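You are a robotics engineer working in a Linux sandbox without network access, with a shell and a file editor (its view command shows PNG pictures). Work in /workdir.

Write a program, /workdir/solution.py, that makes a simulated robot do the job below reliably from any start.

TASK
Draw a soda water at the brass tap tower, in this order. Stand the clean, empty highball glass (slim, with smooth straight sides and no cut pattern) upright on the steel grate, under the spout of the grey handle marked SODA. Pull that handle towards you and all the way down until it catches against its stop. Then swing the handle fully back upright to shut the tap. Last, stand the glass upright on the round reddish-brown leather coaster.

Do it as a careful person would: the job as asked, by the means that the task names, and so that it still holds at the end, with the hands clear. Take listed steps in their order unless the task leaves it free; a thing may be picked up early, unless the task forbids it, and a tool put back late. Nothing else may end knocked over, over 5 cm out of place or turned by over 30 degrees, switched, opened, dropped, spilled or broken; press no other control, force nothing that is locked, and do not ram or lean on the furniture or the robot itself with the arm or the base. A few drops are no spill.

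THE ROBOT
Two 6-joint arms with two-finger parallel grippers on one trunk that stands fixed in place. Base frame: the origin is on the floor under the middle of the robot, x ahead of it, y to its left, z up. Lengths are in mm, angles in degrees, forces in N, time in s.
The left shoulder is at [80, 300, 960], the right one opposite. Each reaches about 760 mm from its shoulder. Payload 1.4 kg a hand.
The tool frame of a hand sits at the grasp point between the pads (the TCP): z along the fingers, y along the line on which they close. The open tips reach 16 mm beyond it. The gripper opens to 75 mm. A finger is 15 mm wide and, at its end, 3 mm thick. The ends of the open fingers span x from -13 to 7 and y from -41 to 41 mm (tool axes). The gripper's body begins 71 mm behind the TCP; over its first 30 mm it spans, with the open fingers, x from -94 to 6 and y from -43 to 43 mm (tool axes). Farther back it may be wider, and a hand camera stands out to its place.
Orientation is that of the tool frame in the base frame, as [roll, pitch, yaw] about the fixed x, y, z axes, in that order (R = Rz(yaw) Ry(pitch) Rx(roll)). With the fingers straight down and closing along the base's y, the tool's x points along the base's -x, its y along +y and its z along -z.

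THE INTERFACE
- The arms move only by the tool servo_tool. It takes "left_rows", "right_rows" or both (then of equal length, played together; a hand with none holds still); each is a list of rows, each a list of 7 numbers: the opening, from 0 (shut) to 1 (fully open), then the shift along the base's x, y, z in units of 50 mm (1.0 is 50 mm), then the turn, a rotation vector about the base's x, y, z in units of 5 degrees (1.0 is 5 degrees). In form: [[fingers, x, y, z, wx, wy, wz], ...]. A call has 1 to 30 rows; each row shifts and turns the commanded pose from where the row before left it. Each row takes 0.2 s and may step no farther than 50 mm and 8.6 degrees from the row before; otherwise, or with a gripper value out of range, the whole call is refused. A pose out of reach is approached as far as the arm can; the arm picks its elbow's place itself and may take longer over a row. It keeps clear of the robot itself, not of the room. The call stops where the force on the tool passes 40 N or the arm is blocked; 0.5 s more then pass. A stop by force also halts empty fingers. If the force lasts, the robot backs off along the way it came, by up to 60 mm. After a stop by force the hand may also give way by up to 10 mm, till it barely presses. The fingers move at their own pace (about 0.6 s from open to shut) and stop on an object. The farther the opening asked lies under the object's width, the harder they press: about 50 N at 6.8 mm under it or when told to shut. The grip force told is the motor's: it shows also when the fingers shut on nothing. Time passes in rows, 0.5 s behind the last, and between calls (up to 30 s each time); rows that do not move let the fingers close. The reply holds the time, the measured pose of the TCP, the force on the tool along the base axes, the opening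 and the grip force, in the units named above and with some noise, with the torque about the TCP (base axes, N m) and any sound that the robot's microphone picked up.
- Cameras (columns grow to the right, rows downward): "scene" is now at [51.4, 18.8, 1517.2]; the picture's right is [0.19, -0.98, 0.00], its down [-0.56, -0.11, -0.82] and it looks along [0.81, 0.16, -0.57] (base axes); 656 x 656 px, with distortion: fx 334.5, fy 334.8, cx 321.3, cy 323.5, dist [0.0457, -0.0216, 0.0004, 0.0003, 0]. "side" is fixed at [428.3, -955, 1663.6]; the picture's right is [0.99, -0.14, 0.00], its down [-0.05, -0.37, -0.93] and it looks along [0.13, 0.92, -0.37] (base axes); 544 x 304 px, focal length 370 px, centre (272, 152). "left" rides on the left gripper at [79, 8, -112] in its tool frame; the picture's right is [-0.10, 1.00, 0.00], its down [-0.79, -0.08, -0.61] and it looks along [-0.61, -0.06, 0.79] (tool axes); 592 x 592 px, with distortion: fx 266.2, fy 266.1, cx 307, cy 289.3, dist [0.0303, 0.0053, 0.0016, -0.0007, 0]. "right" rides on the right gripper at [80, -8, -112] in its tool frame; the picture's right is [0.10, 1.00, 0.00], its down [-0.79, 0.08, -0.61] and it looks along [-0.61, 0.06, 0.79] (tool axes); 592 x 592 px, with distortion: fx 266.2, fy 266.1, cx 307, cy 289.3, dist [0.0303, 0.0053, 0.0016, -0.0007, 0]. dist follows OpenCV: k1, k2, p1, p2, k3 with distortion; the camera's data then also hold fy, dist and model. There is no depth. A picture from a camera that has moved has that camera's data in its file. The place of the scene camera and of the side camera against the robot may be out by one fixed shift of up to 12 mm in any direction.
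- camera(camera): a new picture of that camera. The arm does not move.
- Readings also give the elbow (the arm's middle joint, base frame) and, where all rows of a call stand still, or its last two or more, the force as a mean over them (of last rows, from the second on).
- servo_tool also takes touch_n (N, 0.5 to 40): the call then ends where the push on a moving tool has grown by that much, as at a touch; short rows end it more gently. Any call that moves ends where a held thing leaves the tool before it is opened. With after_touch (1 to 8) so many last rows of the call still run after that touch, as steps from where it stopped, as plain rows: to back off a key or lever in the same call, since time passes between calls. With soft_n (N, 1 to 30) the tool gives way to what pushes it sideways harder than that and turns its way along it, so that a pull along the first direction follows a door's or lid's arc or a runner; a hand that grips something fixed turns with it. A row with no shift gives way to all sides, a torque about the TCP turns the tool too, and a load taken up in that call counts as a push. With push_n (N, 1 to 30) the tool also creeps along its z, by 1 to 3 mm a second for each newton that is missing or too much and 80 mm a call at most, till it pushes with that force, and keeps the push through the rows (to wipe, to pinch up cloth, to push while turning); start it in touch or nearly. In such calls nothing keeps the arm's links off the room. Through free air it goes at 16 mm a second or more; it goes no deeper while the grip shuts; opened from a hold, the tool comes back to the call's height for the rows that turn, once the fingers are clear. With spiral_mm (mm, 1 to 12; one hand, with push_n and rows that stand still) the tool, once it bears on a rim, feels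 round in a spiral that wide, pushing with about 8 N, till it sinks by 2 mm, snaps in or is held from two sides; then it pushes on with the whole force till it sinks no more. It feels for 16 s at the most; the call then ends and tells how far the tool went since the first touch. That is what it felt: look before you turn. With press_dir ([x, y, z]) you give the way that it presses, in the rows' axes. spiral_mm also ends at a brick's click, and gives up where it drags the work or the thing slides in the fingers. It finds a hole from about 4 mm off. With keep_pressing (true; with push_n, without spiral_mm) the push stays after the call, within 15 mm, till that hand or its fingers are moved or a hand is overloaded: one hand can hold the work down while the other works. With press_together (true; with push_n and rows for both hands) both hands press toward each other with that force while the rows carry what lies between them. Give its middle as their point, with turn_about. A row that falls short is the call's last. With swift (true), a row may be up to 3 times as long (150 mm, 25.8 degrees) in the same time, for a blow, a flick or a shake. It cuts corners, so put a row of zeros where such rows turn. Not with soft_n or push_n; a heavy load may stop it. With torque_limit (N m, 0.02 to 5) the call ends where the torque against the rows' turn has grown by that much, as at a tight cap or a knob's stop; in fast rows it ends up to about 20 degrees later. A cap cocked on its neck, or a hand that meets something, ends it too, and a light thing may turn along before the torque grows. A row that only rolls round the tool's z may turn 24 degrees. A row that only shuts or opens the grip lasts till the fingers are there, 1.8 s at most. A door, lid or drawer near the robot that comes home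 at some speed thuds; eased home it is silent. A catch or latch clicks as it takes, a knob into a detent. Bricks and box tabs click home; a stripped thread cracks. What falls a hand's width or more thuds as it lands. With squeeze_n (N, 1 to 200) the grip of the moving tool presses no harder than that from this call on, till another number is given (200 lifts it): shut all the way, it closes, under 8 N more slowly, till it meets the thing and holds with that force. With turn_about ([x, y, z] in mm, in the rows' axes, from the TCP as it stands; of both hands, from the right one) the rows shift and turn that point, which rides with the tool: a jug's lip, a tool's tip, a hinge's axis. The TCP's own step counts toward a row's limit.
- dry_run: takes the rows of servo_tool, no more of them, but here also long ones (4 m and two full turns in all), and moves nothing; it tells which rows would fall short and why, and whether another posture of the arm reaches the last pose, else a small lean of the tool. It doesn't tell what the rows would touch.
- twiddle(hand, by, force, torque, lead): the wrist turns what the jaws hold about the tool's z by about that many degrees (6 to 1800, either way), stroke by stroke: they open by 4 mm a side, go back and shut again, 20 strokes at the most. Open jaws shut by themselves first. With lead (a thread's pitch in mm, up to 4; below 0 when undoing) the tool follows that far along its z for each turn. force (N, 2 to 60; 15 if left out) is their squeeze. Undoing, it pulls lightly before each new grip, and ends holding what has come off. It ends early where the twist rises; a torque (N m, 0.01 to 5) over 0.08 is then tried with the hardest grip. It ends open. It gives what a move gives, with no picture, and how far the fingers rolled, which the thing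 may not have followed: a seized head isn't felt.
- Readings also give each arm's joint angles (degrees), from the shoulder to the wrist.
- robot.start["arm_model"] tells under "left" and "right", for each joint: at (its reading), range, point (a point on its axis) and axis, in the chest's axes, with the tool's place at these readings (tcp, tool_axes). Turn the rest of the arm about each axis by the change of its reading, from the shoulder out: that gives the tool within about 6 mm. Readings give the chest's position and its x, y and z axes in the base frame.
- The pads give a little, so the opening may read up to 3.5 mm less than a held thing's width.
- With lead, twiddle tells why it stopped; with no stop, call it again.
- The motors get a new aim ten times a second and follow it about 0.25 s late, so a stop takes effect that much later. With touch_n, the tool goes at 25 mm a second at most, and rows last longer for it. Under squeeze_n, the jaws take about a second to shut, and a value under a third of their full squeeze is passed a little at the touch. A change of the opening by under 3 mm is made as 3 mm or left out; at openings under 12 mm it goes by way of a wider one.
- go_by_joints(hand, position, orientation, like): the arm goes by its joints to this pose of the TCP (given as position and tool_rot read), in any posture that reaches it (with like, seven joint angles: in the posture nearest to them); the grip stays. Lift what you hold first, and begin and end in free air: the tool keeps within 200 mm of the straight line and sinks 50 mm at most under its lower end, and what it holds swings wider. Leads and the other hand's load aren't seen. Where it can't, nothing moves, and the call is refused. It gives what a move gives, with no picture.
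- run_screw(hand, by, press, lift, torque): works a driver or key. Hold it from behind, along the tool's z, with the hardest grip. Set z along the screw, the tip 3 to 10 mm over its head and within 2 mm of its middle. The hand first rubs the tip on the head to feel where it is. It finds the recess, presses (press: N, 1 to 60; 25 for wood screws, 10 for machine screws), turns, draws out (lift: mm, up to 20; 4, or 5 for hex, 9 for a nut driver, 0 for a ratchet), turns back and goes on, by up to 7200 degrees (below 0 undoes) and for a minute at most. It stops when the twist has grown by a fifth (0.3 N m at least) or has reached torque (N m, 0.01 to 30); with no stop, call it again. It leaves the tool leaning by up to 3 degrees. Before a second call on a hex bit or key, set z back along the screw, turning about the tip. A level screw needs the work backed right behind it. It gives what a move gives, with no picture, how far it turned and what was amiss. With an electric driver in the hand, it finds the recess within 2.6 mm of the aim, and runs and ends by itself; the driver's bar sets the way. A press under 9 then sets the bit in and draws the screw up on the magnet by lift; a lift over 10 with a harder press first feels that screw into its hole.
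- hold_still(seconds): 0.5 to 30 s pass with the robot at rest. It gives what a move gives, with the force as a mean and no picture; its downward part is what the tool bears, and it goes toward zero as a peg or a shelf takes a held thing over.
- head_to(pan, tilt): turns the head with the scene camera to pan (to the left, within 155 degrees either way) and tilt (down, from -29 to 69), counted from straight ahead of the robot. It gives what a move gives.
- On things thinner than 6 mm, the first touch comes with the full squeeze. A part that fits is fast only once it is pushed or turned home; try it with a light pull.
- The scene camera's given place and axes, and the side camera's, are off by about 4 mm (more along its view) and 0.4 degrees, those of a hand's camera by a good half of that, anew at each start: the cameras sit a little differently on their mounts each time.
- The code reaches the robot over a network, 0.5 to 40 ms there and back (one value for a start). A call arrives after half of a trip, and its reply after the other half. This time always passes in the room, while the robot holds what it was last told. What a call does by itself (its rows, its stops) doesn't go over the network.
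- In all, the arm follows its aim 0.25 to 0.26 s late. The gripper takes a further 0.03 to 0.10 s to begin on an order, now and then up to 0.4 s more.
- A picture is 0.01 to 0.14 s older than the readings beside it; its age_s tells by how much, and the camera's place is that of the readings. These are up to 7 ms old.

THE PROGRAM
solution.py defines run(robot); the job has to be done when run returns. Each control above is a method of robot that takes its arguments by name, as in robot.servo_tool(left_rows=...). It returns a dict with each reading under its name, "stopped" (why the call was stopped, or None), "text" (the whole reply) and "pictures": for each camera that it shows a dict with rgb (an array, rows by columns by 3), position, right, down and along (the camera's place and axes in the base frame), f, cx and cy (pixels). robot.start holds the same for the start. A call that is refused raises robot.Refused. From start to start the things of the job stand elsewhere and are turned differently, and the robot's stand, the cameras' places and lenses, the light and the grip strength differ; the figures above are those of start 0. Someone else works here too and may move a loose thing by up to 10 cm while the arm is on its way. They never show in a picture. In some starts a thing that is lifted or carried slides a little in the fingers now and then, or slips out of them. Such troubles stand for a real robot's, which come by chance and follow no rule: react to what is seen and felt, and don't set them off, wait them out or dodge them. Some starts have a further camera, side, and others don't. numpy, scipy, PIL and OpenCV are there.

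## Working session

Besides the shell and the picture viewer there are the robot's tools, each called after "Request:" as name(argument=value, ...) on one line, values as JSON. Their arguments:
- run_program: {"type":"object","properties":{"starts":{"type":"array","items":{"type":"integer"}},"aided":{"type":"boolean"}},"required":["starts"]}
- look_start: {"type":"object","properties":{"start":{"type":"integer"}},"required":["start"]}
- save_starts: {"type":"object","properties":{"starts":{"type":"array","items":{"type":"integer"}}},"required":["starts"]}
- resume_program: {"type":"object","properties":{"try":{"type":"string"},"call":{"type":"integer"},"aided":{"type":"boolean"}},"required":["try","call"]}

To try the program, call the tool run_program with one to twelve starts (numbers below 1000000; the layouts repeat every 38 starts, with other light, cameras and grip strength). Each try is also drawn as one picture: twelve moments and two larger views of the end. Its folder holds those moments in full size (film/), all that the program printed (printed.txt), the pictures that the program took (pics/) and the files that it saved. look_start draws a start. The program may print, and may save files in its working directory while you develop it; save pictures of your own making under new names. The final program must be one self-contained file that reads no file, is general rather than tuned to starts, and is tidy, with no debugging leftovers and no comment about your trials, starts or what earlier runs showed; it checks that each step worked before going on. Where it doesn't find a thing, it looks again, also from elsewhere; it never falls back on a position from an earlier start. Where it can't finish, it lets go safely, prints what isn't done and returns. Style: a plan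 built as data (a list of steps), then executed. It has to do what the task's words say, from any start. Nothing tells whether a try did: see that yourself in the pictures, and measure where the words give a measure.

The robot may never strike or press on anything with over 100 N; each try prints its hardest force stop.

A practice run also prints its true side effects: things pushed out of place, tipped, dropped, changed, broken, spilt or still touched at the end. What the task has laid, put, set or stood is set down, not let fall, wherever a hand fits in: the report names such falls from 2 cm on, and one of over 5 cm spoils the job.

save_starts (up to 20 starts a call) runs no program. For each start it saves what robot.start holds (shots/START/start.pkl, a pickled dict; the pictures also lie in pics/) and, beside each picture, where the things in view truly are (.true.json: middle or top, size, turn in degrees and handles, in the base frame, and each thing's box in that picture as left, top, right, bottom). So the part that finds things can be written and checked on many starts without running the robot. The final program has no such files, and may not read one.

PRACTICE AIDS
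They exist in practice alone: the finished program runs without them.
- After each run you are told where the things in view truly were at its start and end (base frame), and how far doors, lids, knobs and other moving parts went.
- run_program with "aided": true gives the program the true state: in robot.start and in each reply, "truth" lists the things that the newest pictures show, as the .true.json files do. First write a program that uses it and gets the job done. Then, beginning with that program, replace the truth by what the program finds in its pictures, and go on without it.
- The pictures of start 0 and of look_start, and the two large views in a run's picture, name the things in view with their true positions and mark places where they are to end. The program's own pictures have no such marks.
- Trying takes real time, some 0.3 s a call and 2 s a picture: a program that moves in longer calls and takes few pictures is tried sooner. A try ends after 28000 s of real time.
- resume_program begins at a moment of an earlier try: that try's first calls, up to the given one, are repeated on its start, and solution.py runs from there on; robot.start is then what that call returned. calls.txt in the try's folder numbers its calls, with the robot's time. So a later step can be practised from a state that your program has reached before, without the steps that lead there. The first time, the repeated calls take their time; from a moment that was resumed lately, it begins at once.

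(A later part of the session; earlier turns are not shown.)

```bash
cd /workdir; mkdir -p dev; cat > dev/summ.py <<'E'
import pickle,json,glob,sys
for s in sorted(int(x.split('/')[1]) for x in glob.glob('shots/*')):
    d=pickle.load(open(f'shots/{s}/start.pkl','rb'))
    T={}
    for f in glob.glob(f'shots/{s}/pics/*.true.json'):
        for t in json.load(open(f))['things']:
            T[(t['name'],tuple(t.get('centre',t.get('top'))))]=t
    print('==',s,list(d['pictures']),'chest',d['chest position'],'head',d['head pan, tilt'],'L',d['left_position'],'R',d['right_position'], d['pictures']['scene']['position'],d['pictures']['scene']['f'],d['pictures']['scene']['rgb'].shape,d['pictures']['left']['f'],d['pictures']['left']['rgb'].shape)
    o=[]
    for (n,c),t in T.items():
        if n in('highball glass','soda tap stand','coaster'): print('   ',n,c,t['size'],t['yaw'])
        elif n in ('soda tap','tonic tap'): print('   ',n,c,t['pivot'],t['axis'],t['shut_open'],t['handles'])
        else: o.append(f"{n}{tuple(int(v) for v in c)}")
    print('      ',', '.join(o))
E
python3 dev/summ.py
```

```text
== 0 ['scene', 'right', 'left', 'side'] chest [0.1, -0.0, 960.1] head [10.9, 34.4] L [305.3, 300.5, 1032.8] R [236.4, -462.7, 1034.5] [  51.4   18.8 1517.2] 334.5 (656, 656, 3) 266.2 (592, 592, 3)
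    highball glass (694.0, 139.0, 1023.0) [66.0, 63.0, 145.0] -174.0
    soda tap stand (560.0, 270.0, 962.0) [100.0, 110.0] -90.0
    soda tap (630.0, 270.0, 1324.0) [630.0, 270.0, 1242.0] [0.0, -1.0, 0.0] [0.0, 40.0] [[630.0, 270.0, 1340.0]]
    coaster (708.0, -89.0, 952.0) [94.0, 94.0, 4.0] -118.0
    tonic tap (630.0, 400.0, 1324.0) [630.0, 400.0, 1242.0] [0.0, -1.0, 0.0] [0.0, 40.0] [[630.0, 400.0, 1340.0]]
       glass washer power switch(395, -400, 854), napkin bundle(568, -487, 1040), whisky bottle(540, -654, 1077), glass washer wash key(404, -730, 855), water glass(600, -499, 1003), tab marker(445, -798, 970), glass washer drain key(404, -810, 855), whisky bottle(547, -755, 1076)
== 1 ['scene', 'right', 'left', 'side'] chest [-0.1, -0.1, 959.9] head [2.5, 34.1] L [305.3, 297.5, 1033.2] R [236.5, -462.8, 1034.5] [  53.4    4.4 1517.8] 319.3 (656, 656, 3) 266.2 (592, 592, 3)
    highball glass (523.0, -56.0, 1023.0) [66.0, 63.0, 145.0] 114.0
    soda tap stand (560.0, 170.0, 962.0) [100.0, 110.0] -90.0
    soda tap (630.0, 170.0, 1324.0) [630.0, 170.0, 1242.0] [0.0, -1.0, 0.0] [0.0, 40.0] [[630.0, 170.0, 1340.0]]
    coaster (696.0, -107.0, 952.0) [94.0, 94.0, 4.0] 117.0
    tonic tap (630.0, 300.0, 1324.0) [630.0, 300.0, 1242.0] [0.0, -1.0, 0.0] [0.0, 40.0] [[630.0, 300.0, 1340.0]]
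       glass washer power switch(395, -500, 854), napkin bundle(568, -587, 1040), soda bottle(220, 620, 900), water glass(600, -599, 1003), rinser star(510, 630, 975), whisky bottle(540, -754, 1077), glass washer wash key(404, -830, 855)
== 2 ['scene', 'right', 'left', 'side'] chest [0.0, 0.1, 960.0] head [5.9, 32.8] L [305.4, 299.3, 1033.4] R [236.9, -462.4, 1034.4] [  53.8   10.4 1520.1] 322.1 (656, 656, 3) 266.2 (592, 592, 3)
    highball glass (511.0, -19.0, 1023.0) [66.0, 63.0, 145.0] 174.0
    soda tap stand (560.0, 170.0, 962.0) [100.0, 110.0] -90.0
    soda tap (630.0, 170.0, 1324.0) [630.0, 170.0, 1242.0] [0.0, -1.0, 0.0] [0.0, 40.0] [[630.0, 170.0, 1340.0]]
    coaster (592.0, -142.0, 952.0) [94.0, 94.0, 4.0] 147.0
    tonic tap (630.0, 300.0, 1324.0) [630.0, 300.0, 1242.0] [0.0, -1.0, 0.0] [0.0, 40.0] [[630.0, 300.0, 1340.0]]
       glass washer power switch(395, -500, 854), napkin bundle(568, -587, 1040), soda bottle(220, 620, 900), water glass(600, -599, 1003), rinser star(510, 630, 975), whisky bottle(540, -754, 1077), glass washer wash key(404, -830, 855)
== 3 ['scene', 'right', 'left', 'side'] chest [-0.1, -0.1, 960.1] head [-5.9, 39.2] L [305.3, 300.3, 1032.9] R [234.3, -460.9, 1034.0] [  49.3   -9.9 1509.1] 282.7 (656, 656, 3) 266.2 (592, 592, 3)
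    highball glass (480.0, -50.0, 1023.0) [66.0, 63.0, 145.0] -133.0
    soda tap stand (560.0, 170.0, 962.0) [100.0, 110.0] -90.0
    soda tap (630.0, 170.0, 1324.0) [630.0, 170.0, 1242.0] [0.0, -1.0, 0.0] [0.0, 40.0] [[630.0, 170.0, 1340.0]]
    coaster (670.0, -205.0, 952.0) [94.0, 94.0, 4.0] -138.0
    tonic tap (630.0, 300.0, 1324.0) [630.0, 300.0, 1242.0] [0.0, -1.0, 0.0] [0.0, 40.0] [[630.0, 300.0, 1340.0]]
       glass washer power switch(395, -500, 854), napkin bundle(568, -587, 1040), soda bottle(220, 620, 900), rinser star(510, 630, 975), water glass(600, -599, 1003), whisky bottle(540, -754, 1077), glass washer wash key(404, -830, 855)
== 4 ['scene', 'right', 'left', 'side'] chest [0.2, -0.0, 959.9] head [-3.5, 33.1] L [306.2, 299.9, 1033.2] R [236.6, -463.3, 1034.7] [  53.9   -6.  1519.5] 316.7 (656, 656, 3) 266.2 (592, 592, 3)
    highball glass (718.0, 35.0, 1023.0) [66.0, 63.0, 145.0] 62.0
    soda tap stand (560.0, 170.0, 962.0) [100.0, 110.0] -90.0
    soda tap (630.0, 170.0, 1324.0) [630.0, 170.0, 1242.0] [0.0, -1.0, 0.0] [0.0, 40.0] [[630.0, 170.0, 1340.0]]
    coaster (668.0, -223.0, 952.0) [94.0, 94.0, 4.0] 5.0
    tonic tap (630.0, 300.0, 1324.0) [630.0, 300.0, 1242.0] [0.0, -1.0, 0.0] [0.0, 40.0] [[630.0, 300.0, 1340.0]]
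       glass washer power switch(395, -500, 854), napkin bundle(568, -587, 1040), soda bottle(220, 620, 900), water glass(600, -599, 1003), rinser star(510, 630, 975), whisky bottle(540, -754, 1077), glass washer wash key(404, -830, 855)
== 5 ['scene', 'right', 'left', 'side'] chest [-0.0, 0.1, 960.1] head [3.3, 34.0] L [304.6, 299.0, 1032.9] R [236.2, -462.4, 1034.4] [  53.4    5.8 1518. ] 287.2 (656, 656, 3) 266.2 (592, 592, 3)
    highball glass (674.0, 69.0, 1023.0) [66.0, 63.0, 145.0] -74.0
    soda tap stand (560.0, 170.0, 962.0) [100.0, 110.0] -90.0
    soda tap (630.0, 170.0, 1324.0) [630.0, 170.0, 1242.0] [0.0, -1.0, 0.0] [0.0, 40.0] [[630.0, 170.0, 1340.0]]
    coaster (684.0, -118.0, 952.0) [94.0, 94.0, 4.0] 85.0
    tonic tap (630.0, 300.0, 1324.0) [630.0, 300.0, 1242.0] [0.0, -1.0, 0.0] [0.0, 40.0] [[630.0, 300.0, 1340.0]]
       glass washer power switch(395, -500, 854), napkin bundle(568, -587, 1040), soda bottle(220, 620, 900), water glass(600, -599, 1003), rinser star(510, 630, 975), whisky bottle(540, -754, 1077), glass washer wash key(404, -830, 855)
== 6 ['scene', 'right', 'left', 'side'] chest [-0.1, 0.1, 959.9] head [1.7, 31.9] L [306.5, 302.5, 1033.7] R [236.9, -463.0, 1034.4] [  54.8    3.  1521.7] 323.9 (656, 656, 3) 266.2 (592, 592, 3)
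    highball glass (499.0, -155.0, 1023.0) [66.0, 63.0, 145.0] 9.0
    soda tap stand (510.0, 120.0, 962.0) [100.0, 110.0] -90.0
    soda tap (580.0, 120.0, 1324.0) [580.0, 120.0, 1242.0] [0.0, -1.0, 0.0] [0.0, 40.0] [[580.0, 120.0, 1340.0]]
    coaster (713.0, -149.0, 952.0) [94.0, 94.0, 4.0] 55.0
    tonic tap (580.0, 250.0, 1324.0) [580.0, 250.0, 1242.0] [0.0, -1.0, 0.0] [0.0, 40.0] [[580.0, 250.0, 1340.0]]
       glass washer power switch(345, -550, 854), rinser star(460, 580, 975), napkin bundle(518, -637, 1040), soda bottle(170, 570, 900), water glass(550, -649, 1003), pale ale tap(580, 380, 1324), used shot glass(634, -394, 980), used rocks glass(646, -461, 994), whisky bottle(490, -804, 1077)
== 7 ['scene', 'right', 'left', 'side'] chest [-0.2, 0.2, 959.9] head [7.3, 36.3] L [305.4, 298.6, 1033.0] R [236.6, -462.9, 1034.7] [  51.2   12.4 1514. ] 298.4 (656, 656, 3) 266.2 (592, 592, 3)
    highball glass (655.0, -11.0, 1023.0) [66.0, 63.0, 145.0] -105.0
    soda tap stand (560.0, 120.0, 962.0) [100.0, 110.0] -90.0
    soda tap (630.0, 120.0, 1324.0) [630.0, 120.0, 1242.0] [0.0, -1.0, 0.0] [0.0, 40.0] [[630.0, 120.0, 1340.0]]
    coaster (671.0, -190.0, 952.0) [94.0, 94.0, 4.0] 168.0
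    tonic tap (630.0, 250.0, 1324.0) [630.0, 250.0, 1242.0] [0.0, -1.0, 0.0] [0.0, 40.0] [[630.0, 250.0, 1340.0]]
       glass washer power switch(395, -550, 854), soda bottle(220, 570, 900), rinser star(510, 580, 975), napkin bundle(568, -637, 1040), water glass(600, -649, 1003), pale ale tap(630, 380, 1324)
== 8 ['scene', 'right', 'left', 'side'] chest [0.0, 0.1, 960.0] head [-1.3, 38.2] L [306.6, 302.4, 1033.2] R [236.5, -462.9, 1034.3] [  50.6   -2.1 1510.8] 311.1 (656, 656, 3) 266.2 (592, 592, 3)
    highball glass (515.0, -34.0, 1023.0) [66.0, 63.0, 145.0] 176.0
    soda tap stand (510.0, 120.0, 962.0) [100.0, 110.0] -90.0
    soda tap (580.0, 120.0, 1324.0) [580.0, 120.0, 1242.0] [0.0, -1.0, 0.0] [0.0, 40.0] [[580.0, 120.0, 1340.0]]
    coaster (615.0, -152.0, 952.0) [94.0, 94.0, 4.0] -67.0
    tonic tap (580.0, 250.0, 1324.0) [580.0, 250.0, 1242.0] [0.0, -1.0, 0.0] [0.0, 40.0] [[580.0, 250.0, 1340.0]]
       glass washer power switch(345, -550, 854), rinser star(460, 580, 975), napkin bundle(518, -637, 1040), soda bottle(170, 570, 900), water glass(550, -649, 1003), pale ale tap(580, 380, 1324), used shot glass(634, -394, 980), used rocks glass(646, -461, 994), whisky bottle(490, -804, 1077)
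== 9 ['scene', 'right', 'left', 'side'] chest [-0.0, 0.0, 960.0] head [-1.9, 38.6] L [305.3, 302.5, 1033.5] R [236.8, -463.0, 1034.6] [  50.1   -3.2 1510.1] 335.0 (656, 656, 3) 266.2 (592, 592, 3)
    highball glass (486.0, -63.0, 1023.0) [66.0, 63.0, 145.0] 92.0
    soda tap stand (510.0, 120.0, 962.0) [100.0, 110.0] -90.0
    soda tap (580.0, 120.0, 1324.0) [580.0, 120.0, 1242.0] [0.0, -1.0, 0.0] [0.0, 40.0] [[580.0, 120.0, 1340.0]]
    coaster (645.0, -78.0, 952.0) [94.0, 94.0, 4.0] -45.0
    tonic tap (580.0, 250.0, 1324.0) [580.0, 250.0, 1242.0] [0.0, -1.0, 0.0] [0.0, 40.0] [[580.0, 250.0, 1340.0]]
       glass washer power switch(345, -550, 854), rinser star(460, 580, 975), napkin bundle(518, -637, 1040), soda bottle(170, 570, 900), water glass(550, -649, 1003), used shot glass(634, -394, 980), pale ale tap(580, 380, 1324), used rocks glass(646, -461, 994), whisky bottle(490, -804, 1077)
== 10 ['scene', 'right', 'left', 'side'] chest [-0.1, -0.1, 959.9] head [-3.3, 33.9] L [303.4, 302.4, 1033.2] R [236.6, -462.3, 1033.9] [  53.5   -5.7 1518.2] 290.1 (656, 656, 3) 266.2 (592, 592, 3)
    highball glass (490.0, -104.0, 1023.0) [66.0, 63.0, 145.0] -9.0
    soda tap stand (510.0, 120.0, 962.0) [100.0, 110.0] -90.0
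    soda tap (580.0, 120.0, 1324.0) [580.0, 120.0, 1242.0] [0.0, -1.0, 0.0] [0.0, 40.0] [[580.0, 120.0, 1340.0]]
    coaster (644.0, -263.0, 952.0) [94.0, 94.0, 4.0] -61.0
    tonic tap (580.0, 250.0, 1324.0) [580.0, 250.0, 1242.0] [0.0, -1.0, 0.0] [0.0, 40.0] [[580.0, 250.0, 1340.0]]
       glass washer power switch(345, -550, 854), rinser star(460, 580, 975), napkin bundle(518, -637, 1040), soda bottle(170, 570, 900), water glass(550, -649, 1003), pale ale tap(580, 380, 1324), used shot glass(634, -394, 980), used rocks glass(646, -461, 994), whisky bottle(490, -804, 1077)
== 11 ['scene', 'right', 'left', 'side'] chest [-0.1, 0.0, 960.0] head [10.5, 32.3] L [306.4, 298.5, 1033.3] R [234.7, -460.3, 1033.8] [  52.9   18.3 1521. ] 333.4 (656, 656, 3) 266.2 (592, 592, 3)
    highball glass (496.0, -52.0, 1023.0) [66.0, 63.0, 145.0] 155.0
    soda tap stand (560.0, 170.0, 962.0) [100.0, 110.0] -90.0
    soda tap (630.0, 170.0, 1324.0) [630.0, 170.0, 1242.0] [0.0, -1.0, 0.0] [0.0, 40.0] [[630.0, 170.0, 1340.0]]
    coaster (618.0, -24.0, 952.0) [94.0, 94.0, 4.0] -112.0
    tonic tap (630.0, 300.0, 1324.0) [630.0, 300.0, 1242.0] [0.0, -1.0, 0.0] [0.0, 40.0] [[630.0, 300.0, 1340.0]]
       glass washer power switch(395, -500, 854), napkin bundle(568, -587, 1040), soda bottle(220, 620, 900), rinser star(510, 630, 975), water glass(600, -599, 1003), whisky bottle(540, -754, 1077), glass washer wash key(404, -830, 855)
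== 12 ['scene', 'right', 'left', 'side'] chest [0.1, 0.1, 959.8] head [-2.8, 38.2] L [304.9, 302.2, 1032.8] R [236.4, -462.8, 1034.2] [  50.5   -4.8 1510.8] 284.8 (656, 656, 3) 266.2 (592, 592, 3)
    highball glass (659.0, -62.0, 1023.0) [66.0, 63.0, 145.0] -169.0
    soda tap stand (510.0, 120.0, 962.0) [100.0, 110.0] -90.0
    soda tap (580.0, 120.0, 1324.0) [580.0, 120.0, 1242.0] [0.0, -1.0, 0.0] [0.0, 40.0] [[580.0, 120.0, 1340.0]]
    coaster (504.0, -176.0, 952.0) [94.0, 94.0, 4.0] 20.0
    tonic tap (580.0, 250.0, 1324.0) [580.0, 250.0, 1242.0] [0.0, -1.0, 0.0] [0.0, 40.0] [[580.0, 250.0, 1340.0]]
       glass washer power switch(345, -550, 854), rinser star(460, 580, 975), napkin bundle(518, -637, 1040), soda bottle(170, 570, 900), water glass(550, -649, 1003), used shot glass(634, -394, 980), pale ale tap(580, 380, 1324), used rocks glass(646, -461, 994), whisky bottle(490, -804, 1077)
== 13 ['scene', 'right', 'left', 'side'] chest [0.0, -0.1, 960.1] head [14.2, 26.3] L [306.1, 297.9, 1033.2] R [235.7, -461.7, 1034.1] [  54.5   25.5 1531.5] 309.5 (656, 656, 3) 266.2 (592, 592, 3)
    highball glass (633.0, 1.0, 1023.0) [66.0, 63.0, 145.0] -7.0
    soda tap stand (560.0, 170.0, 962.0) [100.0, 110.0] -90.0
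    soda tap (630.0, 170.0, 1324.0) [630.0, 170.0, 1242.0] [0.0, -1.0, 0.0] [0.0, 40.0] [[630.0, 170.0, 1340.0]]
    coaster (737.0, -22.0, 952.0) [94.0, 94.0, 4.0] 53.0
    tonic tap (630.0, 300.0, 1324.0) [630.0, 300.0, 1242.0] [0.0, -1.0, 0.0] [0.0, 40.0] [[630.0, 300.0, 1340.0]]
       glass washer power switch(395, -500, 854), napkin bundle(568, -587, 1040), soda bottle(220, 620, 900), water glass(600, -599, 1003), rinser star(510, 630, 975), whisky bottle(540, -754, 1077), glass washer wash key(404, -830, 855)
== 14 ['scene', 'right', 'left', 'side'] chest [0.0, -0.1, 959.8] head [8.3, 35.5] L [315.7, 299.4, 1033.5] R [236.1, -461.9, 1034.1] [  51.5   14.3 1515.4] 292.4 (656, 656, 3) 266.2 (592, 592, 3)
    highball glass (510.0, -86.0, 1023.0) [66.0, 63.0, 145.0] 107.0
    soda tap stand (560.0, 170.0, 962.0) [100.0, 110.0] -90.0
    soda tap (630.0, 170.0, 1324.0) [630.0, 170.0, 1242.0] [0.0, -1.0, 0.0] [0.0, 40.0] [[630.0, 170.0, 1340.0]]
    coaster (770.0, -61.0, 952.0) [94.0, 94.0, 4.0] -127.0
    tonic tap (630.0, 300.0, 1324.0) [630.0, 300.0, 1242.0] [0.0, -1.0, 0.0] [0.0, 40.0] [[630.0, 300.0, 1340.0]]
       glass washer power switch(395, -500, 854), napkin bundle(568, -587, 1040), soda bottle(220, 620, 900), rinser star(510, 630, 975), water glass(600, -599, 1003), whisky bottle(540, -754, 1077), glass washer wash key(404, -830, 855), pale ale tap(630, 430, 1324)
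== 15 ['scene', 'right', 'left', 'side'] chest [0.0, -0.0, 960.1] head [1.9, 37.8] L [305.8, 300.2, 1033.0] R [236.0, -463.0, 1034.3] [  50.8    3.3 1511.4] 320.0 (656, 656, 3) 266.2 (592, 592, 3)
    highball glass (522.0, -49.0, 1023.0) [66.0, 63.0, 145.0] 166.0
    soda tap stand (560.0, 170.0, 962.0) [100.0, 110.0] -90.0
    soda tap (630.0, 170.0, 1324.0) [630.0, 170.0, 1242.0] [0.0, -1.0, 0.0] [0.0, 40.0] [[630.0, 170.0, 1340.0]]
    coaster (638.0, -190.0, 952.0) [94.0, 94.0, 4.0] -66.0
    tonic tap (630.0, 300.0, 1324.0) [630.0, 300.0, 1242.0] [0.0, -1.0, 0.0] [0.0, 40.0] [[630.0, 300.0, 1340.0]]
       glass washer power switch(395, -500, 854), napkin bundle(568, -587, 1040), soda bottle(220, 620, 900), water glass(600, -599, 1003), rinser star(510, 630, 975), whisky bottle(540, -754, 1077), glass washer wash key(404, -830, 855)
== 16 ['scene', 'right', 'left', 'side'] chest [-0.0, -0.1, 960.1] head [-8.7, 35.4] L [304.8, 298.8, 1032.9] R [236.0, -463.2, 1034.7] [  51.5  -14.9 1515.6] 323.4 (656, 656, 3) 266.2 (592, 592, 3)
    highball glass (615.0, -98.0, 1023.0) [66.0, 63.0, 145.0] -167.0
    soda tap stand (560.0, 120.0, 962.0) [100.0, 110.0] -90.0
    soda tap (630.0, 120.0, 1324.0) [630.0, 120.0, 1242.0] [0.0, -1.0, 0.0] [0.0, 40.0] [[630.0, 120.0, 1340.0]]
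    coaster (509.0, -195.0, 952.0) [94.0, 94.0, 4.0] -111.0
    tonic tap (630.0, 250.0, 1324.0) [630.0, 250.0, 1242.0] [0.0, -1.0, 0.0] [0.0, 40.0] [[630.0, 250.0, 1340.0]]
       glass washer power switch(395, -550, 854), soda bottle(220, 570, 900), rinser star(510, 580, 975), napkin bundle(568, -637, 1040), water glass(600, -649, 1003), pale ale tap(630, 380, 1324)
== 17 ['scene', 'right', 'left', 'side'] chest [0.1, 0.1, 960.0] head [-5.2, 34.2] L [306.0, 302.9, 1033.6] R [236.5, -463.2, 1034.5] [  53.    -8.9 1517.6] 289.0 (656, 656, 3) 266.2 (592, 592, 3)
    highball glass (442.0, -51.0, 1023.0) [66.0, 63.0, 145.0] 138.0
< truncated lines 122-148 >
...ht', 'left', 'side'] chest [-0.1, -0.2, 959.9] head [-5.4, 38.2] L [305.3, 302.4, 1033.3] R [236.9, -462.5, 1034.2] [  50.1   -9.2 1510.8] 341.7 (656, 656, 3) 266.2 (592, 592, 3)
    highball glass (426.0, -123.0, 1023.0) [66.0, 63.0, 145.0] -69.0
    soda tap stand (510.0, 120.0, 962.0) [100.0, 110.0] -90.0
    soda tap (580.0, 120.0, 1324.0) [580.0, 120.0, 1242.0] [0.0, -1.0, 0.0] [0.0, 40.0] [[580.0, 120.0, 1340.0]]
    coaster (664.0, -133.0, 952.0) [94.0, 94.0, 4.0] 179.0
    tonic tap (580.0, 250.0, 1324.0) [580.0, 250.0, 1242.0] [0.0, -1.0, 0.0] [0.0, 40.0] [[580.0, 250.0, 1340.0]]
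       glass washer power switch(345, -550, 854), rinser star(460, 580, 975), napkin bundle(518, -637, 1040), soda bottle(170, 570, 900), water glass(550, -649, 1003), pale ale tap(580, 380, 1324), used shot glass(634, -394, 980), used rocks glass(646, -461, 994), whisky bottle(490, -804, 1077)
== 22 ['scene', 'right', 'left', 'side'] chest [-0.1, -0.1, 960.1] head [11.1, 37.0] L [306.4, 298.8, 1033.2] R [236.0, -462.2, 1034.4] [  49.7   18.7 1512.7] 298.9 (656, 656, 3) 266.2 (592, 592, 3)
    highball glass (516.0, 34.0, 1023.0) [66.0, 63.0, 145.0] 105.0
    soda tap stand (560.0, 270.0, 962.0) [100.0, 110.0] -90.0
    soda tap (630.0, 270.0, 1324.0) [630.0, 270.0, 1242.0] [0.0, -1.0, 0.0] [0.0, 40.0] [[630.0, 270.0, 1340.0]]
    coaster (646.0, -47.0, 952.0) [94.0, 94.0, 4.0] -92.0
    tonic tap (630.0, 400.0, 1324.0) [630.0, 400.0, 1242.0] [0.0, -1.0, 0.0] [0.0, 40.0] [[630.0, 400.0, 1340.0]]
       glass washer power switch(395, -400, 854), napkin bundle(568, -487, 1040), whisky bottle(540, -654, 1077), glass washer wash key(404, -730, 855), water glass(600, -499, 1003), bottle cap(540, -654, 1197), glass washer drain key(404, -810, 855), whisky bottle(547, -755, 1076)
== 23 ['scene', 'right', 'left', 'side'] chest [0.2, -0.0, 959.8] head [-2.3, 39.0] L [307.5, 302.5, 1032.6] R [236.8, -463.3, 1034.9] [  49.9   -3.9 1509.5] 312.2 (656, 656, 3) 266.2 (592, 592, 3)
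    highball glass (636.0, -21.0, 1023.0) [66.0, 63.0, 145.0] -145.0
    soda tap stand (510.0, 120.0, 962.0) [100.0, 110.0] -90.0
    soda tap (580.0, 120.0, 1324.0) [580.0, 120.0, 1242.0] [0.0, -1.0, 0.0] [0.0, 40.0] [[580.0, 120.0, 1340.0]]
    coaster (532.0, -215.0, 952.0) [94.0, 94.0, 4.0] 83.0
    tonic tap (580.0, 250.0, 1324.0) [580.0, 250.0, 1242.0] [0.0, -1.0, 0.0] [0.0, 40.0] [[580.0, 250.0, 1340.0]]
       glass washer power switch(345, -550, 854), rinser star(460, 580, 975), napkin bundle(518, -637, 1040), soda bottle(170, 570, 900), water glass(550, -649, 1003), used shot glass(634, -394, 980), pale ale tap(580, 380, 1324), used rocks glass(646, -461, 994), whisky bottle(490, -804, 1077)
== 24 ['scene', 'right', 'left', 'side'] chest [0.1, -0.0, 959.8] head [-4.2, 38.6] L [306.3, 299.8, 1033.5] R [237.7, -464.0, 1035.1] [  50.    -7.  1510.1] 295.5 (656, 656, 3) 266.2 (592, 592, 3)
    highball glass (456.0, 40.0, 1023.0) [66.0, 63.0, 145.0] 13.0
    soda tap stand (560.0, 170.0, 962.0) [100.0, 110.0] -90.0
    soda tap (630.0, 170.0, 1324.0) [630.0, 170.0, 1242.0] [0.0, -1.0, 0.0] [0.0, 40.0] [[630.0, 170.0, 1340.0]]
    coaster (666.0, -182.0, 952.0) [94.0, 94.0, 4.0] -166.0
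    tonic tap (630.0, 300.0, 1324.0) [630.0, 300.0, 1242.0] [0.0, -1.0, 0.0] [0.0, 40.0] [[630.0, 300.0, 1340.0]]
       glass washer power switch(395, -500, 854), napkin bundle(568, -587, 1040), soda bottle(220, 620, 900), water glass(600, -599, 1003), rinser star(510, 630, 975), whisky bottle(540, -754, 1077), glass washer wash key(404, -830, 855)
== 25 ['scene', 'right', 'left', 'side'] chest [-0.0, -0.1, 960.1] head [12.5, 32.6] L [306.3, 302.5, 1033.4] R [236.5, -463.1, 1034.3] [  52.1   21.7 1520.5] 280.6 (656, 656, 3) 266.2 (592, 592, 3)
    highball glass (532.0, 193.0, 1023.0) [66.0, 63.0, 145.0] 73.0
    soda tap stand (510.0, 320.0, 962.0) [100.0, 110.0] -90.0
    soda tap (580.0, 320.0, 1324.0) [580.0, 320.0, 1242.0] [0.0, -1.0, 0.0] [0.0, 40.0] [[580.0, 320.0, 1340.0]]
    coaster (597.0, -14.0, 952.0) [94.0, 94.0, 4.0] 115.0
    tonic tap (580.0, 450.0, 1324.0) [580.0, 450.0, 1242.0] [0.0, -1.0, 0.0] [0.0, 40.0] [[580.0, 450.0, 1340.0]]
       glass washer power switch(345, -350, 854), napkin bundle(518, -437, 1040), whisky bottle(490, -604, 1077), glass washer wash key(354, -680, 855), water glass(550, -449, 1003), tab marker(395, -748, 970), whisky bottle(497, -705, 1076), glass washer drain key(354, -760, 855), used rocks glass(607, -591, 994), used straw(682, -459, 1075)
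== 26 ['scene', 'right', 'left', 'side'] chest [-0.1, 0.1, 959.9] head [-0.3, 35.7] L [306.1, 299.4, 1032.6] R [235.5, -461.4, 1033.9] [ 5.240e+01 -4.000e-01  1.515e+03] 323.7 (656, 656, 3) 266.2 (592, 592, 3)
    highball glass (470.0, -101.0, 1023.0) [66.0, 63.0, 145.0] 171.0
    soda tap stand (560.0, 120.0, 962.0) [100.0, 110.0] -90.0
    soda tap (630.0, 120.0, 1324.0) [630.0, 120.0, 1242.0] [0.0, -1.0, 0.0] [0.0, 40.0] [[630.0, 120.0, 1340.0]]
    coaster (715.0, -10.0, 952.0) [94.0, 94.0, 4.0] 3.0
    tonic tap (630.0, 250.0, 1324.0) [630.0, 250.0, 1242.0] [0.0, -1.0, 0.0] [0.0, 40.0] [[630.0, 250.0, 1340.0]]
       glass washer power switch(395, -550, 854), soda bottle(220, 570, 900), rinser star(510, 580, 975), napkin bundle(568, -637, 1040), water glass(600, -649, 1003), pale ale tap(630, 380, 1324)
== 27 ['scene', 'right', 'left', 'side'] chest [0.0, 0.1, 960.0] head [2.8, 32.9] L [306.1, 302.5, 1033.1] R [236.3, -463.6, 1034.7] [  54.2    5.  1520. ] 293.5 (656, 656, 3) 266.2 (592, 592, 3)
    highball glass (564.0, -103.0, 1023.0) [66.0, 63.0, 145.0] 113.0
    soda tap stand (510.0, 120.0, 962.0) [100.0, 110.0] -90.0
    soda tap (580.0, 120.0, 1324.0) [580.0, 120.0, 1242.0] [0.0, -1.0, 0.0] [0.0, 40.0] [[580.0, 120.0, 1340.0]]
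    coaster (551.0, -237.0, 952.0) [94.0, 94.0, 4.0] -100.0
    tonic tap (580.0, 250.0, 1324.0) [580.0, 250.0, 1242.0] [0.0, -1.0, 0.0] [0.0, 40.0] [[580.0, 250.0, 1340.0]]
       glass washer power switch(345, -550, 854), rinser star(460, 580, 975), napkin bundle(518, -637, 1040), soda bottle(170, 570, 900), water glass(550, -649, 1003), pale ale tap(580, 380, 1324), used shot glass(634, -394, 980), used rocks glass(646, -461, 994), whisky bottle(490, -804, 1077)
== 28 ['scene', 'right', 'left', 'side'] chest [0.0, 0.0, 960.0] head [12.5, 36.8] L [303.0, 299.4, 1032.5] R [235.8, -461.0, 1033.7] [  49.3   21.  1513.2] 327.6 (656, 656, 3) 266.2 (592, 592, 3)
    highball glass (463.0, -62.0, 1023.0) [66.0, 63.0, 145.0] -159.0
    soda tap stand (560.0, 170.0, 962.0) [100.0, 110.0] -90.0
    soda tap (630.0, 170.0, 1324.0) [630.0, 170.0, 1242.0] [0.0, -1.0, 0.0] [0.0, 40.0] [[630.0, 170.0, 1340.0]]
    coaster (729.0, 37.0, 952.0) [94.0, 94.0, 4.0] 27.0
    tonic tap (630.0, 300.0, 1324.0) [630.0, 300.0, 1242.0] [0.0, -1.0, 0.0] [0.0, 40.0] [[630.0, 300.0, 1340.0]]
       glass washer power switch(395, -500, 854), napkin bundle(568, -587, 1040), soda bottle(220, 620, 900), water glass(600, -599, 1003), rinser star(510, 630, 975), whisky bottle(540, -754, 1077), glass washer wash key(404, -830, 855)
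== 29 ['scene', 'right', 'left', 'side'] chest [-0.1, -0.1, 960.1] head [-4.1, 31.8] L [305.5, 299.1, 1033.0] R [236.6, -462.0, 1034.4] [  54.6   -7.2 1521.9] 322.4 (656, 656, 3) 266.2 (592, 592, 3)
    highball glass (633.0, 30.0, 1023.0) [66.0, 63.0, 145.0] -110.0
    soda tap stand (560.0, 170.0, 962.0) [100.0, 110.0] -90.0
    soda tap (630.0, 170.0, 1324.0) [630.0, 170.0, 1242.0] [0.0, -1.0, 0.0] [0.0, 40.0] [[630.0, 170.0, 1340.0]]
    coaster (650.0, -165.0, 952.0) [94.0, 94.0, 4.0] 147.0
    tonic tap (630.0, 300.0, 1324.0) [630.0, 300.0, 1242.0] [0.0, -1.0, 0.0] [0.0, 40.0] [[630.0, 300.0, 1340.0]]
       glass washer power switch(395, -500, 854), napkin bundle(568, -587, 1040), soda bottle(220, 620, 900), water glass(600, -599, 1003), rinser star(510, 630, 975), whisky bottle(540, -754, 1077), glass washer wash key(404, -830, 855)
== 30 ['scene', 'right', 'left', 'side'] chest [-0.0, 0.0, 960.0] head [-0.6, 31.2] L [305.9, 302.2, 1032.9] R [236.8, -462.7, 1034.7] [ 5.5300e+01 -1.0000e+00  1.5229e+03] 340.6 (656, 656, 3) 266.2 (592, 592, 3)
    highball glass (611.0, -43.0, 1023.0) [66.0, 63.0, 145.0] -178.0
    soda tap stand (510.0, 120.0, 962.0) [100.0, 110.0] -90.0
    soda tap (580.0, 120.0, 1324.0) [580.0, 120.0, 1242.0] [0.0, -1.0, 0.0] [0.0, 40.0] [[580.0, 120.0, 1340.0]]
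    coaster (638.0, -183.0, 952.0) [94.0, 94.0, 4.0] 84.0
    tonic tap (580.0, 250.0, 1324.0) [580.0, 250.0, 1242.0] [0.0, -1.0, 0.0] [0.0, 40.0] [[580.0, 250.0, 1340.0]]
       glass washer power switch(345, -550, 854), rinser star(460, 580, 975), napkin bundle(518, -637, 1040), soda bottle(170, 570, 900), water glass(550, -649, 1003), used shot glass(634, -394, 980), pale ale tap(580, 380, 1324), used rocks glass(646, -461, 994), whisky bottle(490, -804, 1077)
== 31 ['scene', 'right', 'left', 'side'] chest [-0.1, -0.0, 960.0] head [-5.8, 32.5] L [306.2, 299.9, 1033.1] R [236.4, -462.9, 1034.5] [  54.   -10.2 1520.6] 339.5 (656, 656, 3) 266.2 (592, 592, 3)
    highball glass (672.0, -79.0, 1023.0) [66.0, 63.0, 145.0] 79.0
    soda tap stand (560.0, 120.0, 962.0) [100.0, 110.0] -90.0
    soda tap (630.0, 120.0, 1324.0) [630.0, 120.0, 1242.0] [0.0, -1.0, 0.0] [0.0, 40.0] [[630.0, 120.0, 1340.0]]
    coaster (541.0, -178.0, 952.0) [94.0, 94.0, 4.0] -31.0
    tonic tap (630.0, 250.0, 1324.0) [630.0, 250.0, 1242.0] [0.0, -1.0, 0.0] [0.0, 40.0] [[630.0, 250.0, 1340.0]]
       glass washer power switch(395, -550, 854), soda bottle(220, 570, 900), rinser star(510, 580, 975), napkin bundle(568, -637, 1040), water glass(600, -649, 1003), pale ale tap(630, 380, 1324)
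== 32 ['scene', 'right', 'left', 'side'] chest [0.1, -0.1, 960.1] head [2.2, 34.7] L [306.6, 302.2, 1033.1] R [236.8, -463.0, 1034.5] [  53.     3.8 1516.8] 340.0 (656, 656, 3) 266.2 (592, 592, 3)
    highball glass (463.0, -123.0, 1023.0) [66.0, 63.0, 145.0] -170.0
    soda tap stand (510.0, 70.0, 962.0) [100.0, 110.0] -90.0
    soda tap (580.0, 70.0, 1324.0) [580.0, 70.0, 1242.0] [0.0, -1.0, 0.0] [0.0, 40.0] [[580.0, 70.0, 1340.0]]
    coaster (698.0, -111.0, 952.0) [94.0, 94.0, 4.0] 120.0
    tonic tap (580.0, 200.0, 1324.0) [580.0, 200.0, 1242.0] [0.0, -1.0, 0.0] [0.0, 40.0] [[580.0, 200.0, 1340.0]]
       glass washer power switch(345, -600, 854), rinser star(460, 530, 975), soda bottle(170, 520, 900), napkin bundle(518, -687, 1040), water glass(550, -699, 1003), pale ale tap(580, 330, 1324), used shot glass(634, -444, 980), used rocks glass(646, -511, 994)
== 33 ['scene', 'right', 'left', 'side'] chest [0.0, 0.2, 959.9] head [3.1, 32.0] L [309.5, 302.1, 1033.0] R [236.4, -462.4, 1034.1] [  54.6    5.5 1521.4] 307.9 (656, 656, 3) 266.2 (592, 592, 3)
    highball glass (485.0, -146.0, 1023.0) [66.0, 63.0, 145.0] -27.0
    soda tap stand (510.0, 120.0, 962.0) [100.0, 110.0] -90.0
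    soda tap (580.0, 120.0, 1324.0) [580.0, 120.0, 1242.0] [0.0, -1.0, 0.0] [0.0, 40.0] [[580.0, 120.0, 1340.0]]
    coaster (675.0, -150.0, 952.0) [94.0, 94.0, 4.0] 26.0
    tonic tap (580.0, 250.0, 1324.0) [580.0, 250.0, 1242.0] [0.0, -1.0, 0.0] [0.0, 40.0] [[580.0, 250.0, 1340.0]]
       glass washer power switch(345, -550, 854), rinser star(460, 580, 975), napkin bundle(518, -637, 1040), soda bottle(170, 570, 900), water glass(550, -649, 1003), pale ale tap(580, 380, 1324), used shot glass(634, -394, 980), used rocks glass(646, -461, 994), whisky bottle(490, -804, 1077)
== 34 ['scene', 'right', 'left', 'side'] chest [0.1, 0.1, 959.9] head [9.5, 30.3] L [306.0, 299.0, 1033.0] R [236.6, -462.9, 1034.7] [  54.4   16.9 1524.5] 322.2 (656, 656, 3) 266.2 (592, 592, 3)
    highball glass (713.0, 76.0, 1023.0) [66.0, 63.0, 145.0] -106.0
    soda tap stand (560.0, 170.0, 962.0) [100.0, 110.0] -90.0
    soda tap (630.0, 170.0, 1324.0) [630.0, 170.0, 1242.0] [0.0, -1.0, 0.0] [0.0, 40.0] [[630.0, 170.0, 1340.0]]
    coaster (686.0, -55.0, 952.0) [94.0, 94.0, 4.0] -113.0
    tonic tap (630.0, 300.0, 1324.0) [630.0, 300.0, 1242.0] [0.0, -1.0, 0.0] [0.0, 40.0] [[630.0, 300.0, 1340.0]]
       glass washer power switch(395, -500, 854), napkin bundle(568, -587, 1040), soda bottle(220, 620, 900), water glass(600, -599, 1003), rinser star(510, 630, 975), whisky bottle(540, -754, 1077), glass washer wash key(404, -830, 855)
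== 35 ['scene', 'right', 'left', 'side'] chest [-0.1, -0.1, 960.0] head [14.3, 29.7] L [305.7, 300.5, 1033.2] R [236.0, -462.9, 1034.4] [  53.    25.2 1525.7] 290.9 (656, 656, 3) 266.2 (592, 592, 3)
    highball glass (643.0, 142.0, 1023.0) [66.0, 63.0, 145.0] 158.0
    soda tap stand (560.0, 270.0, 962.0) [100.0, 110.0] -90.0
    soda tap (630.0, 270.0, 1324.0) [630.0, 270.0, 1242.0] [0.0, -1.0, 0.0] [0.0, 40.0] [[630.0, 270.0, 1340.0]]
    coaster (540.0, -86.0, 952.0) [94.0, 94.0, 4.0] 161.0
    tonic tap (630.0, 400.0, 1324.0) [630.0, 400.0, 1242.0] [0.0, -1.0, 0.0] [0.0, 40.0] [[630.0, 400.0, 1340.0]]
       glass washer power switch(395, -400, 854), napkin bundle(568, -487, 1040), whisky bottle(540, -654, 1077), glass washer wash key(404, -730, 855), water glass(600, -499, 1003), bottle cap(540, -654, 1197), tab marker(445, -798, 970), glass washer drain key(404, -810, 855), whisky bottle(547, -755, 1076)
== 36 ['scene', 'right', 'left', 'side'] chest [-0.1, -0.1, 960.2] head [15.3, 40.5] L [305.1, 302.3, 1032.8] R [235.3, -462.0, 1033.7] [  45.4   25.1 1506.9] 288.7 (656, 656, 3) 266.2 (592, 592, 3)
    highball glass (444.0, -9.0, 1023.0) [66.0, 63.0, 145.0] 68.0
    soda tap stand (510.0, 120.0, 962.0) [100.0, 110.0] -90.0
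    soda tap (580.0, 120.0, 1324.0) [580.0, 120.0, 1242.0] [0.0, -1.0, 0.0] [0.0, 40.0] [[580.0, 120.0, 1340.0]]
    coaster (710.0, -78.0, 952.0) [94.0, 94.0, 4.0] -123.0
    tonic tap (580.0, 250.0, 1324.0) [580.0, 250.0, 1242.0] [0.0, -1.0, 0.0] [0.0, 40.0] [[580.0, 250.0, 1340.0]]
       glass washer power switch(345, -550, 854), rinser star(460, 580, 975), napkin bundle(518, -637, 1040), soda bottle(170, 570, 900), water glass(550, -649, 1003), pale ale tap(580, 380, 1324), used shot glass(634, -394, 980), used rocks glass(646, -461, 994), whisky bottle(490, -804, 1077)
== 37 ['scene', 'right', 'left', 'side'] chest [0.1, -0.1, 959.8] head [6.0, 31.6] L [304.9, 300.1, 1032.6] R [236.5, -462.9, 1034.3] [  54.5   10.5 1522.2] 323.8 (656, 656, 3) 266.2 (592, 592, 3)
    highball glass (493.0, -74.0, 1023.0) [66.0, 63.0, 145.0] -169.0
    soda tap stand (560.0, 170.0, 962.0) [100.0, 110.0] -90.0
    soda tap (630.0, 170.0, 1324.0) [630.0, 170.0, 1242.0] [0.0, -1.0, 0.0] [0.0, 40.0] [[630.0, 170.0, 1340.0]]
    coaster (736.0, -44.0, 952.0) [94.0, 94.0, 4.0] 161.0
    tonic tap (630.0, 300.0, 1324.0) [630.0, 300.0, 1242.0] [0.0, -1.0, 0.0] [0.0, 40.0] [[630.0, 300.0, 1340.0]]
       glass washer power switch(395, -500, 854), napkin bundle(568, -587, 1040), soda bottle(220, 620, 900), water glass(600, -599, 1003), rinser star(510, 630, 975), whisky bottle(540, -754, 1077), glass washer wash key(404, -830, 855)
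```

```bash
cd /workdir; cat > dev/common.py <<'E'
import pickle,json,glob,numpy as np
def truth(s):
    T={}
    for f in glob.glob(f'/workdir/shots/{s}/pics/*.true.json'):
        for t in json.load(open(f))['things']:
            T[t['name']]=t
    return T
def start(s): return pickle.load(open(f'/workdir/shots/{s}/start.pkl','rb'))
E
cd dev; python3 -c "
from common import *
for s in range(38):
    T=truth(s); t=np.array(T['soda tap']['pivot'][:2]); g=np.array(T['highball glass']['centre'][:2]); c=np.array(T['coaster']['centre'][:2])
    print(s,'tap',t,'glass',g,'rel',g-t,'coaster',c,'rel',c-t,'d',round(np.linalg.norm(g-c)))
import cv2
ims=[cv2.imread(f'../shots/{s}/pics/000_scene.png') for s in (1,3,6,13,25,36)]
cv2.imwrite('m.png',np.vstack([np.hstack(ims[:3]),np.hstack(ims[3:])]))
"
```

```text
0 tap [630. 270.] glass [694. 139.] rel [  64. -131.] coaster [708. -89.] rel [  78. -359.] d 228
1 tap [630. 170.] glass [523. -56.] rel [-107. -226.] coaster [ 696. -107.] rel [  66. -277.] d 180
2 tap [630. 170.] glass [511. -19.] rel [-119. -189.] coaster [ 592. -142.] rel [ -38. -312.] d 147
3 tap [630. 170.] glass [480. -50.] rel [-150. -220.] coaster [ 670. -205.] rel [  40. -375.] d 245
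4 tap [630. 170.] glass [718.  35.] rel [  88. -135.] coaster [ 668. -223.] rel [  38. -393.] d 263
5 tap [630. 170.] glass [674.  69.] rel [  44. -101.] coaster [ 684. -118.] rel [  54. -288.] d 187
6 tap [580. 120.] glass [ 499. -155.] rel [ -81. -275.] coaster [ 713. -149.] rel [ 133. -269.] d 214
7 tap [630. 120.] glass [655. -11.] rel [  25. -131.] coaster [ 671. -190.] rel [  41. -310.] d 180
8 tap [580. 120.] glass [515. -34.] rel [ -65. -154.] coaster [ 615. -152.] rel [  35. -272.] d 155
9 tap [580. 120.] glass [486. -63.] rel [ -94. -183.] coaster [645. -78.] rel [  65. -198.] d 160
10 tap [580. 120.] glass [ 490. -104.] rel [ -90. -224.] coaster [ 644. -263.] rel [  64. -383.] d 221
11 tap [630. 170.] glass [496. -52.] rel [-134. -222.] coaster [618. -24.] rel [ -12. -194.] d 125
12 tap [580. 120.] glass [659. -62.] rel [  79. -182.] coaster [ 504. -176.] rel [ -76. -296.] d 192
13 tap [630. 170.] glass [633.   1.] rel [   3. -169.] coaster [737. -22.] rel [ 107. -192.] d 107
14 tap [630. 170.] glass [510. -86.] rel [-120. -256.] coaster [770. -61.] rel [ 140. -231.] d 261
15 tap [630. 170.] glass [522. -49.] rel [-108. -219.] coaster [ 638. -190.] rel [   8. -360.] d 183
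16 tap [630. 120.] glass [615. -98.] rel [ -15. -218.] coaster [ 509. -195.] rel [-121. -315.] d 144
17 tap [580. 120.] glass [442. -51.] rel [-138. -171.] coaster [640. -18.] rel [  60. -138.] d 201
18 tap [630. 270.] glass [478. 144.] rel [-152. -126.] coaster [593. -36.] rel [ -37. -306.] d 214
19 tap [580. 120.] glass [437. -41.] rel [-143. -161.] coaster [683. -77.] rel [ 103. -197.] d 249
20 tap [580. 120.] glass [ 436. -115.] rel [-144. -235.] coaster [ 712. -148.] rel [ 132. -268.] d 278
21 tap [580. 120.] glass [ 426. -123.] rel [-154. -243.] coaster [ 664. -133.] rel [  84. -253.] d 238
22 tap [630. 270.] glass [516.  34.] rel [-114. -236.] coaster [646. -47.] rel [  16. -317.] d 153
23 tap [580. 120.] glass [636. -21.] rel [  56. -141.] coaster [ 532. -215.] rel [ -48. -335.] d 220
24 tap [630. 170.] glass [456.  40.] rel [-174. -130.] coaster [ 666. -182.] rel [  36. -352.] d 306
25 tap [580. 320.] glass [532. 193.] rel [ -48. -127.] coaster [597. -14.] rel [  17. -334.] d 217
26 tap [630. 120.] glass [ 470. -101.] rel [-160. -221.] coaster [715. -10.] rel [  85. -130.] d 261
27 tap [580. 120.] glass [ 564. -103.] rel [ -16. -223.] coaster [ 551. -237.] rel [ -29. -357.] d 135
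28 tap [630. 170.] glass [463. -62.] rel [-167. -232.] coaster [729.  37.] rel [  99. -133.] d 284
29 tap [630. 170.] glass [633.  30.] rel [   3. -140.] coaster [ 650. -165.] rel [  20. -335.] d 196
30 tap [580. 120.] glass [611. -43.] rel [  31. -163.] coaster [ 638. -183.] rel [  58. -303.] d 143
31 tap [630. 120.] glass [672. -79.] rel [  42. -199.] coaster [ 541. -178.] rel [ -89. -298.] d 164
32 tap [580.  70.] glass [ 463. -123.] rel [-117. -193.] coaster [ 698. -111.] rel [ 118. -181.] d 235
33 tap [580. 120.] glass [ 485. -146.] rel [ -95. -266.] coaster [ 675. -150.] rel [  95. -270.] d 190
34 tap [630. 170.] glass [713.  76.] rel [ 83. -94.] coaster [686. -55.] rel [  56. -225.] d 134
35 tap [630. 270.] glass [643. 142.] rel [  13. -128.] coaster [540. -86.] rel [ -90. -356.] d 250
36 tap [580. 120.] glass [444.  -9.] rel [-136. -129.] coaster [710. -78.] rel [ 130. -198.] d 275
37 tap [630. 170.] glass [493. -74.] rel [-137. -244.] coaster [736. -44.] rel [ 106. -214.] d 245
```

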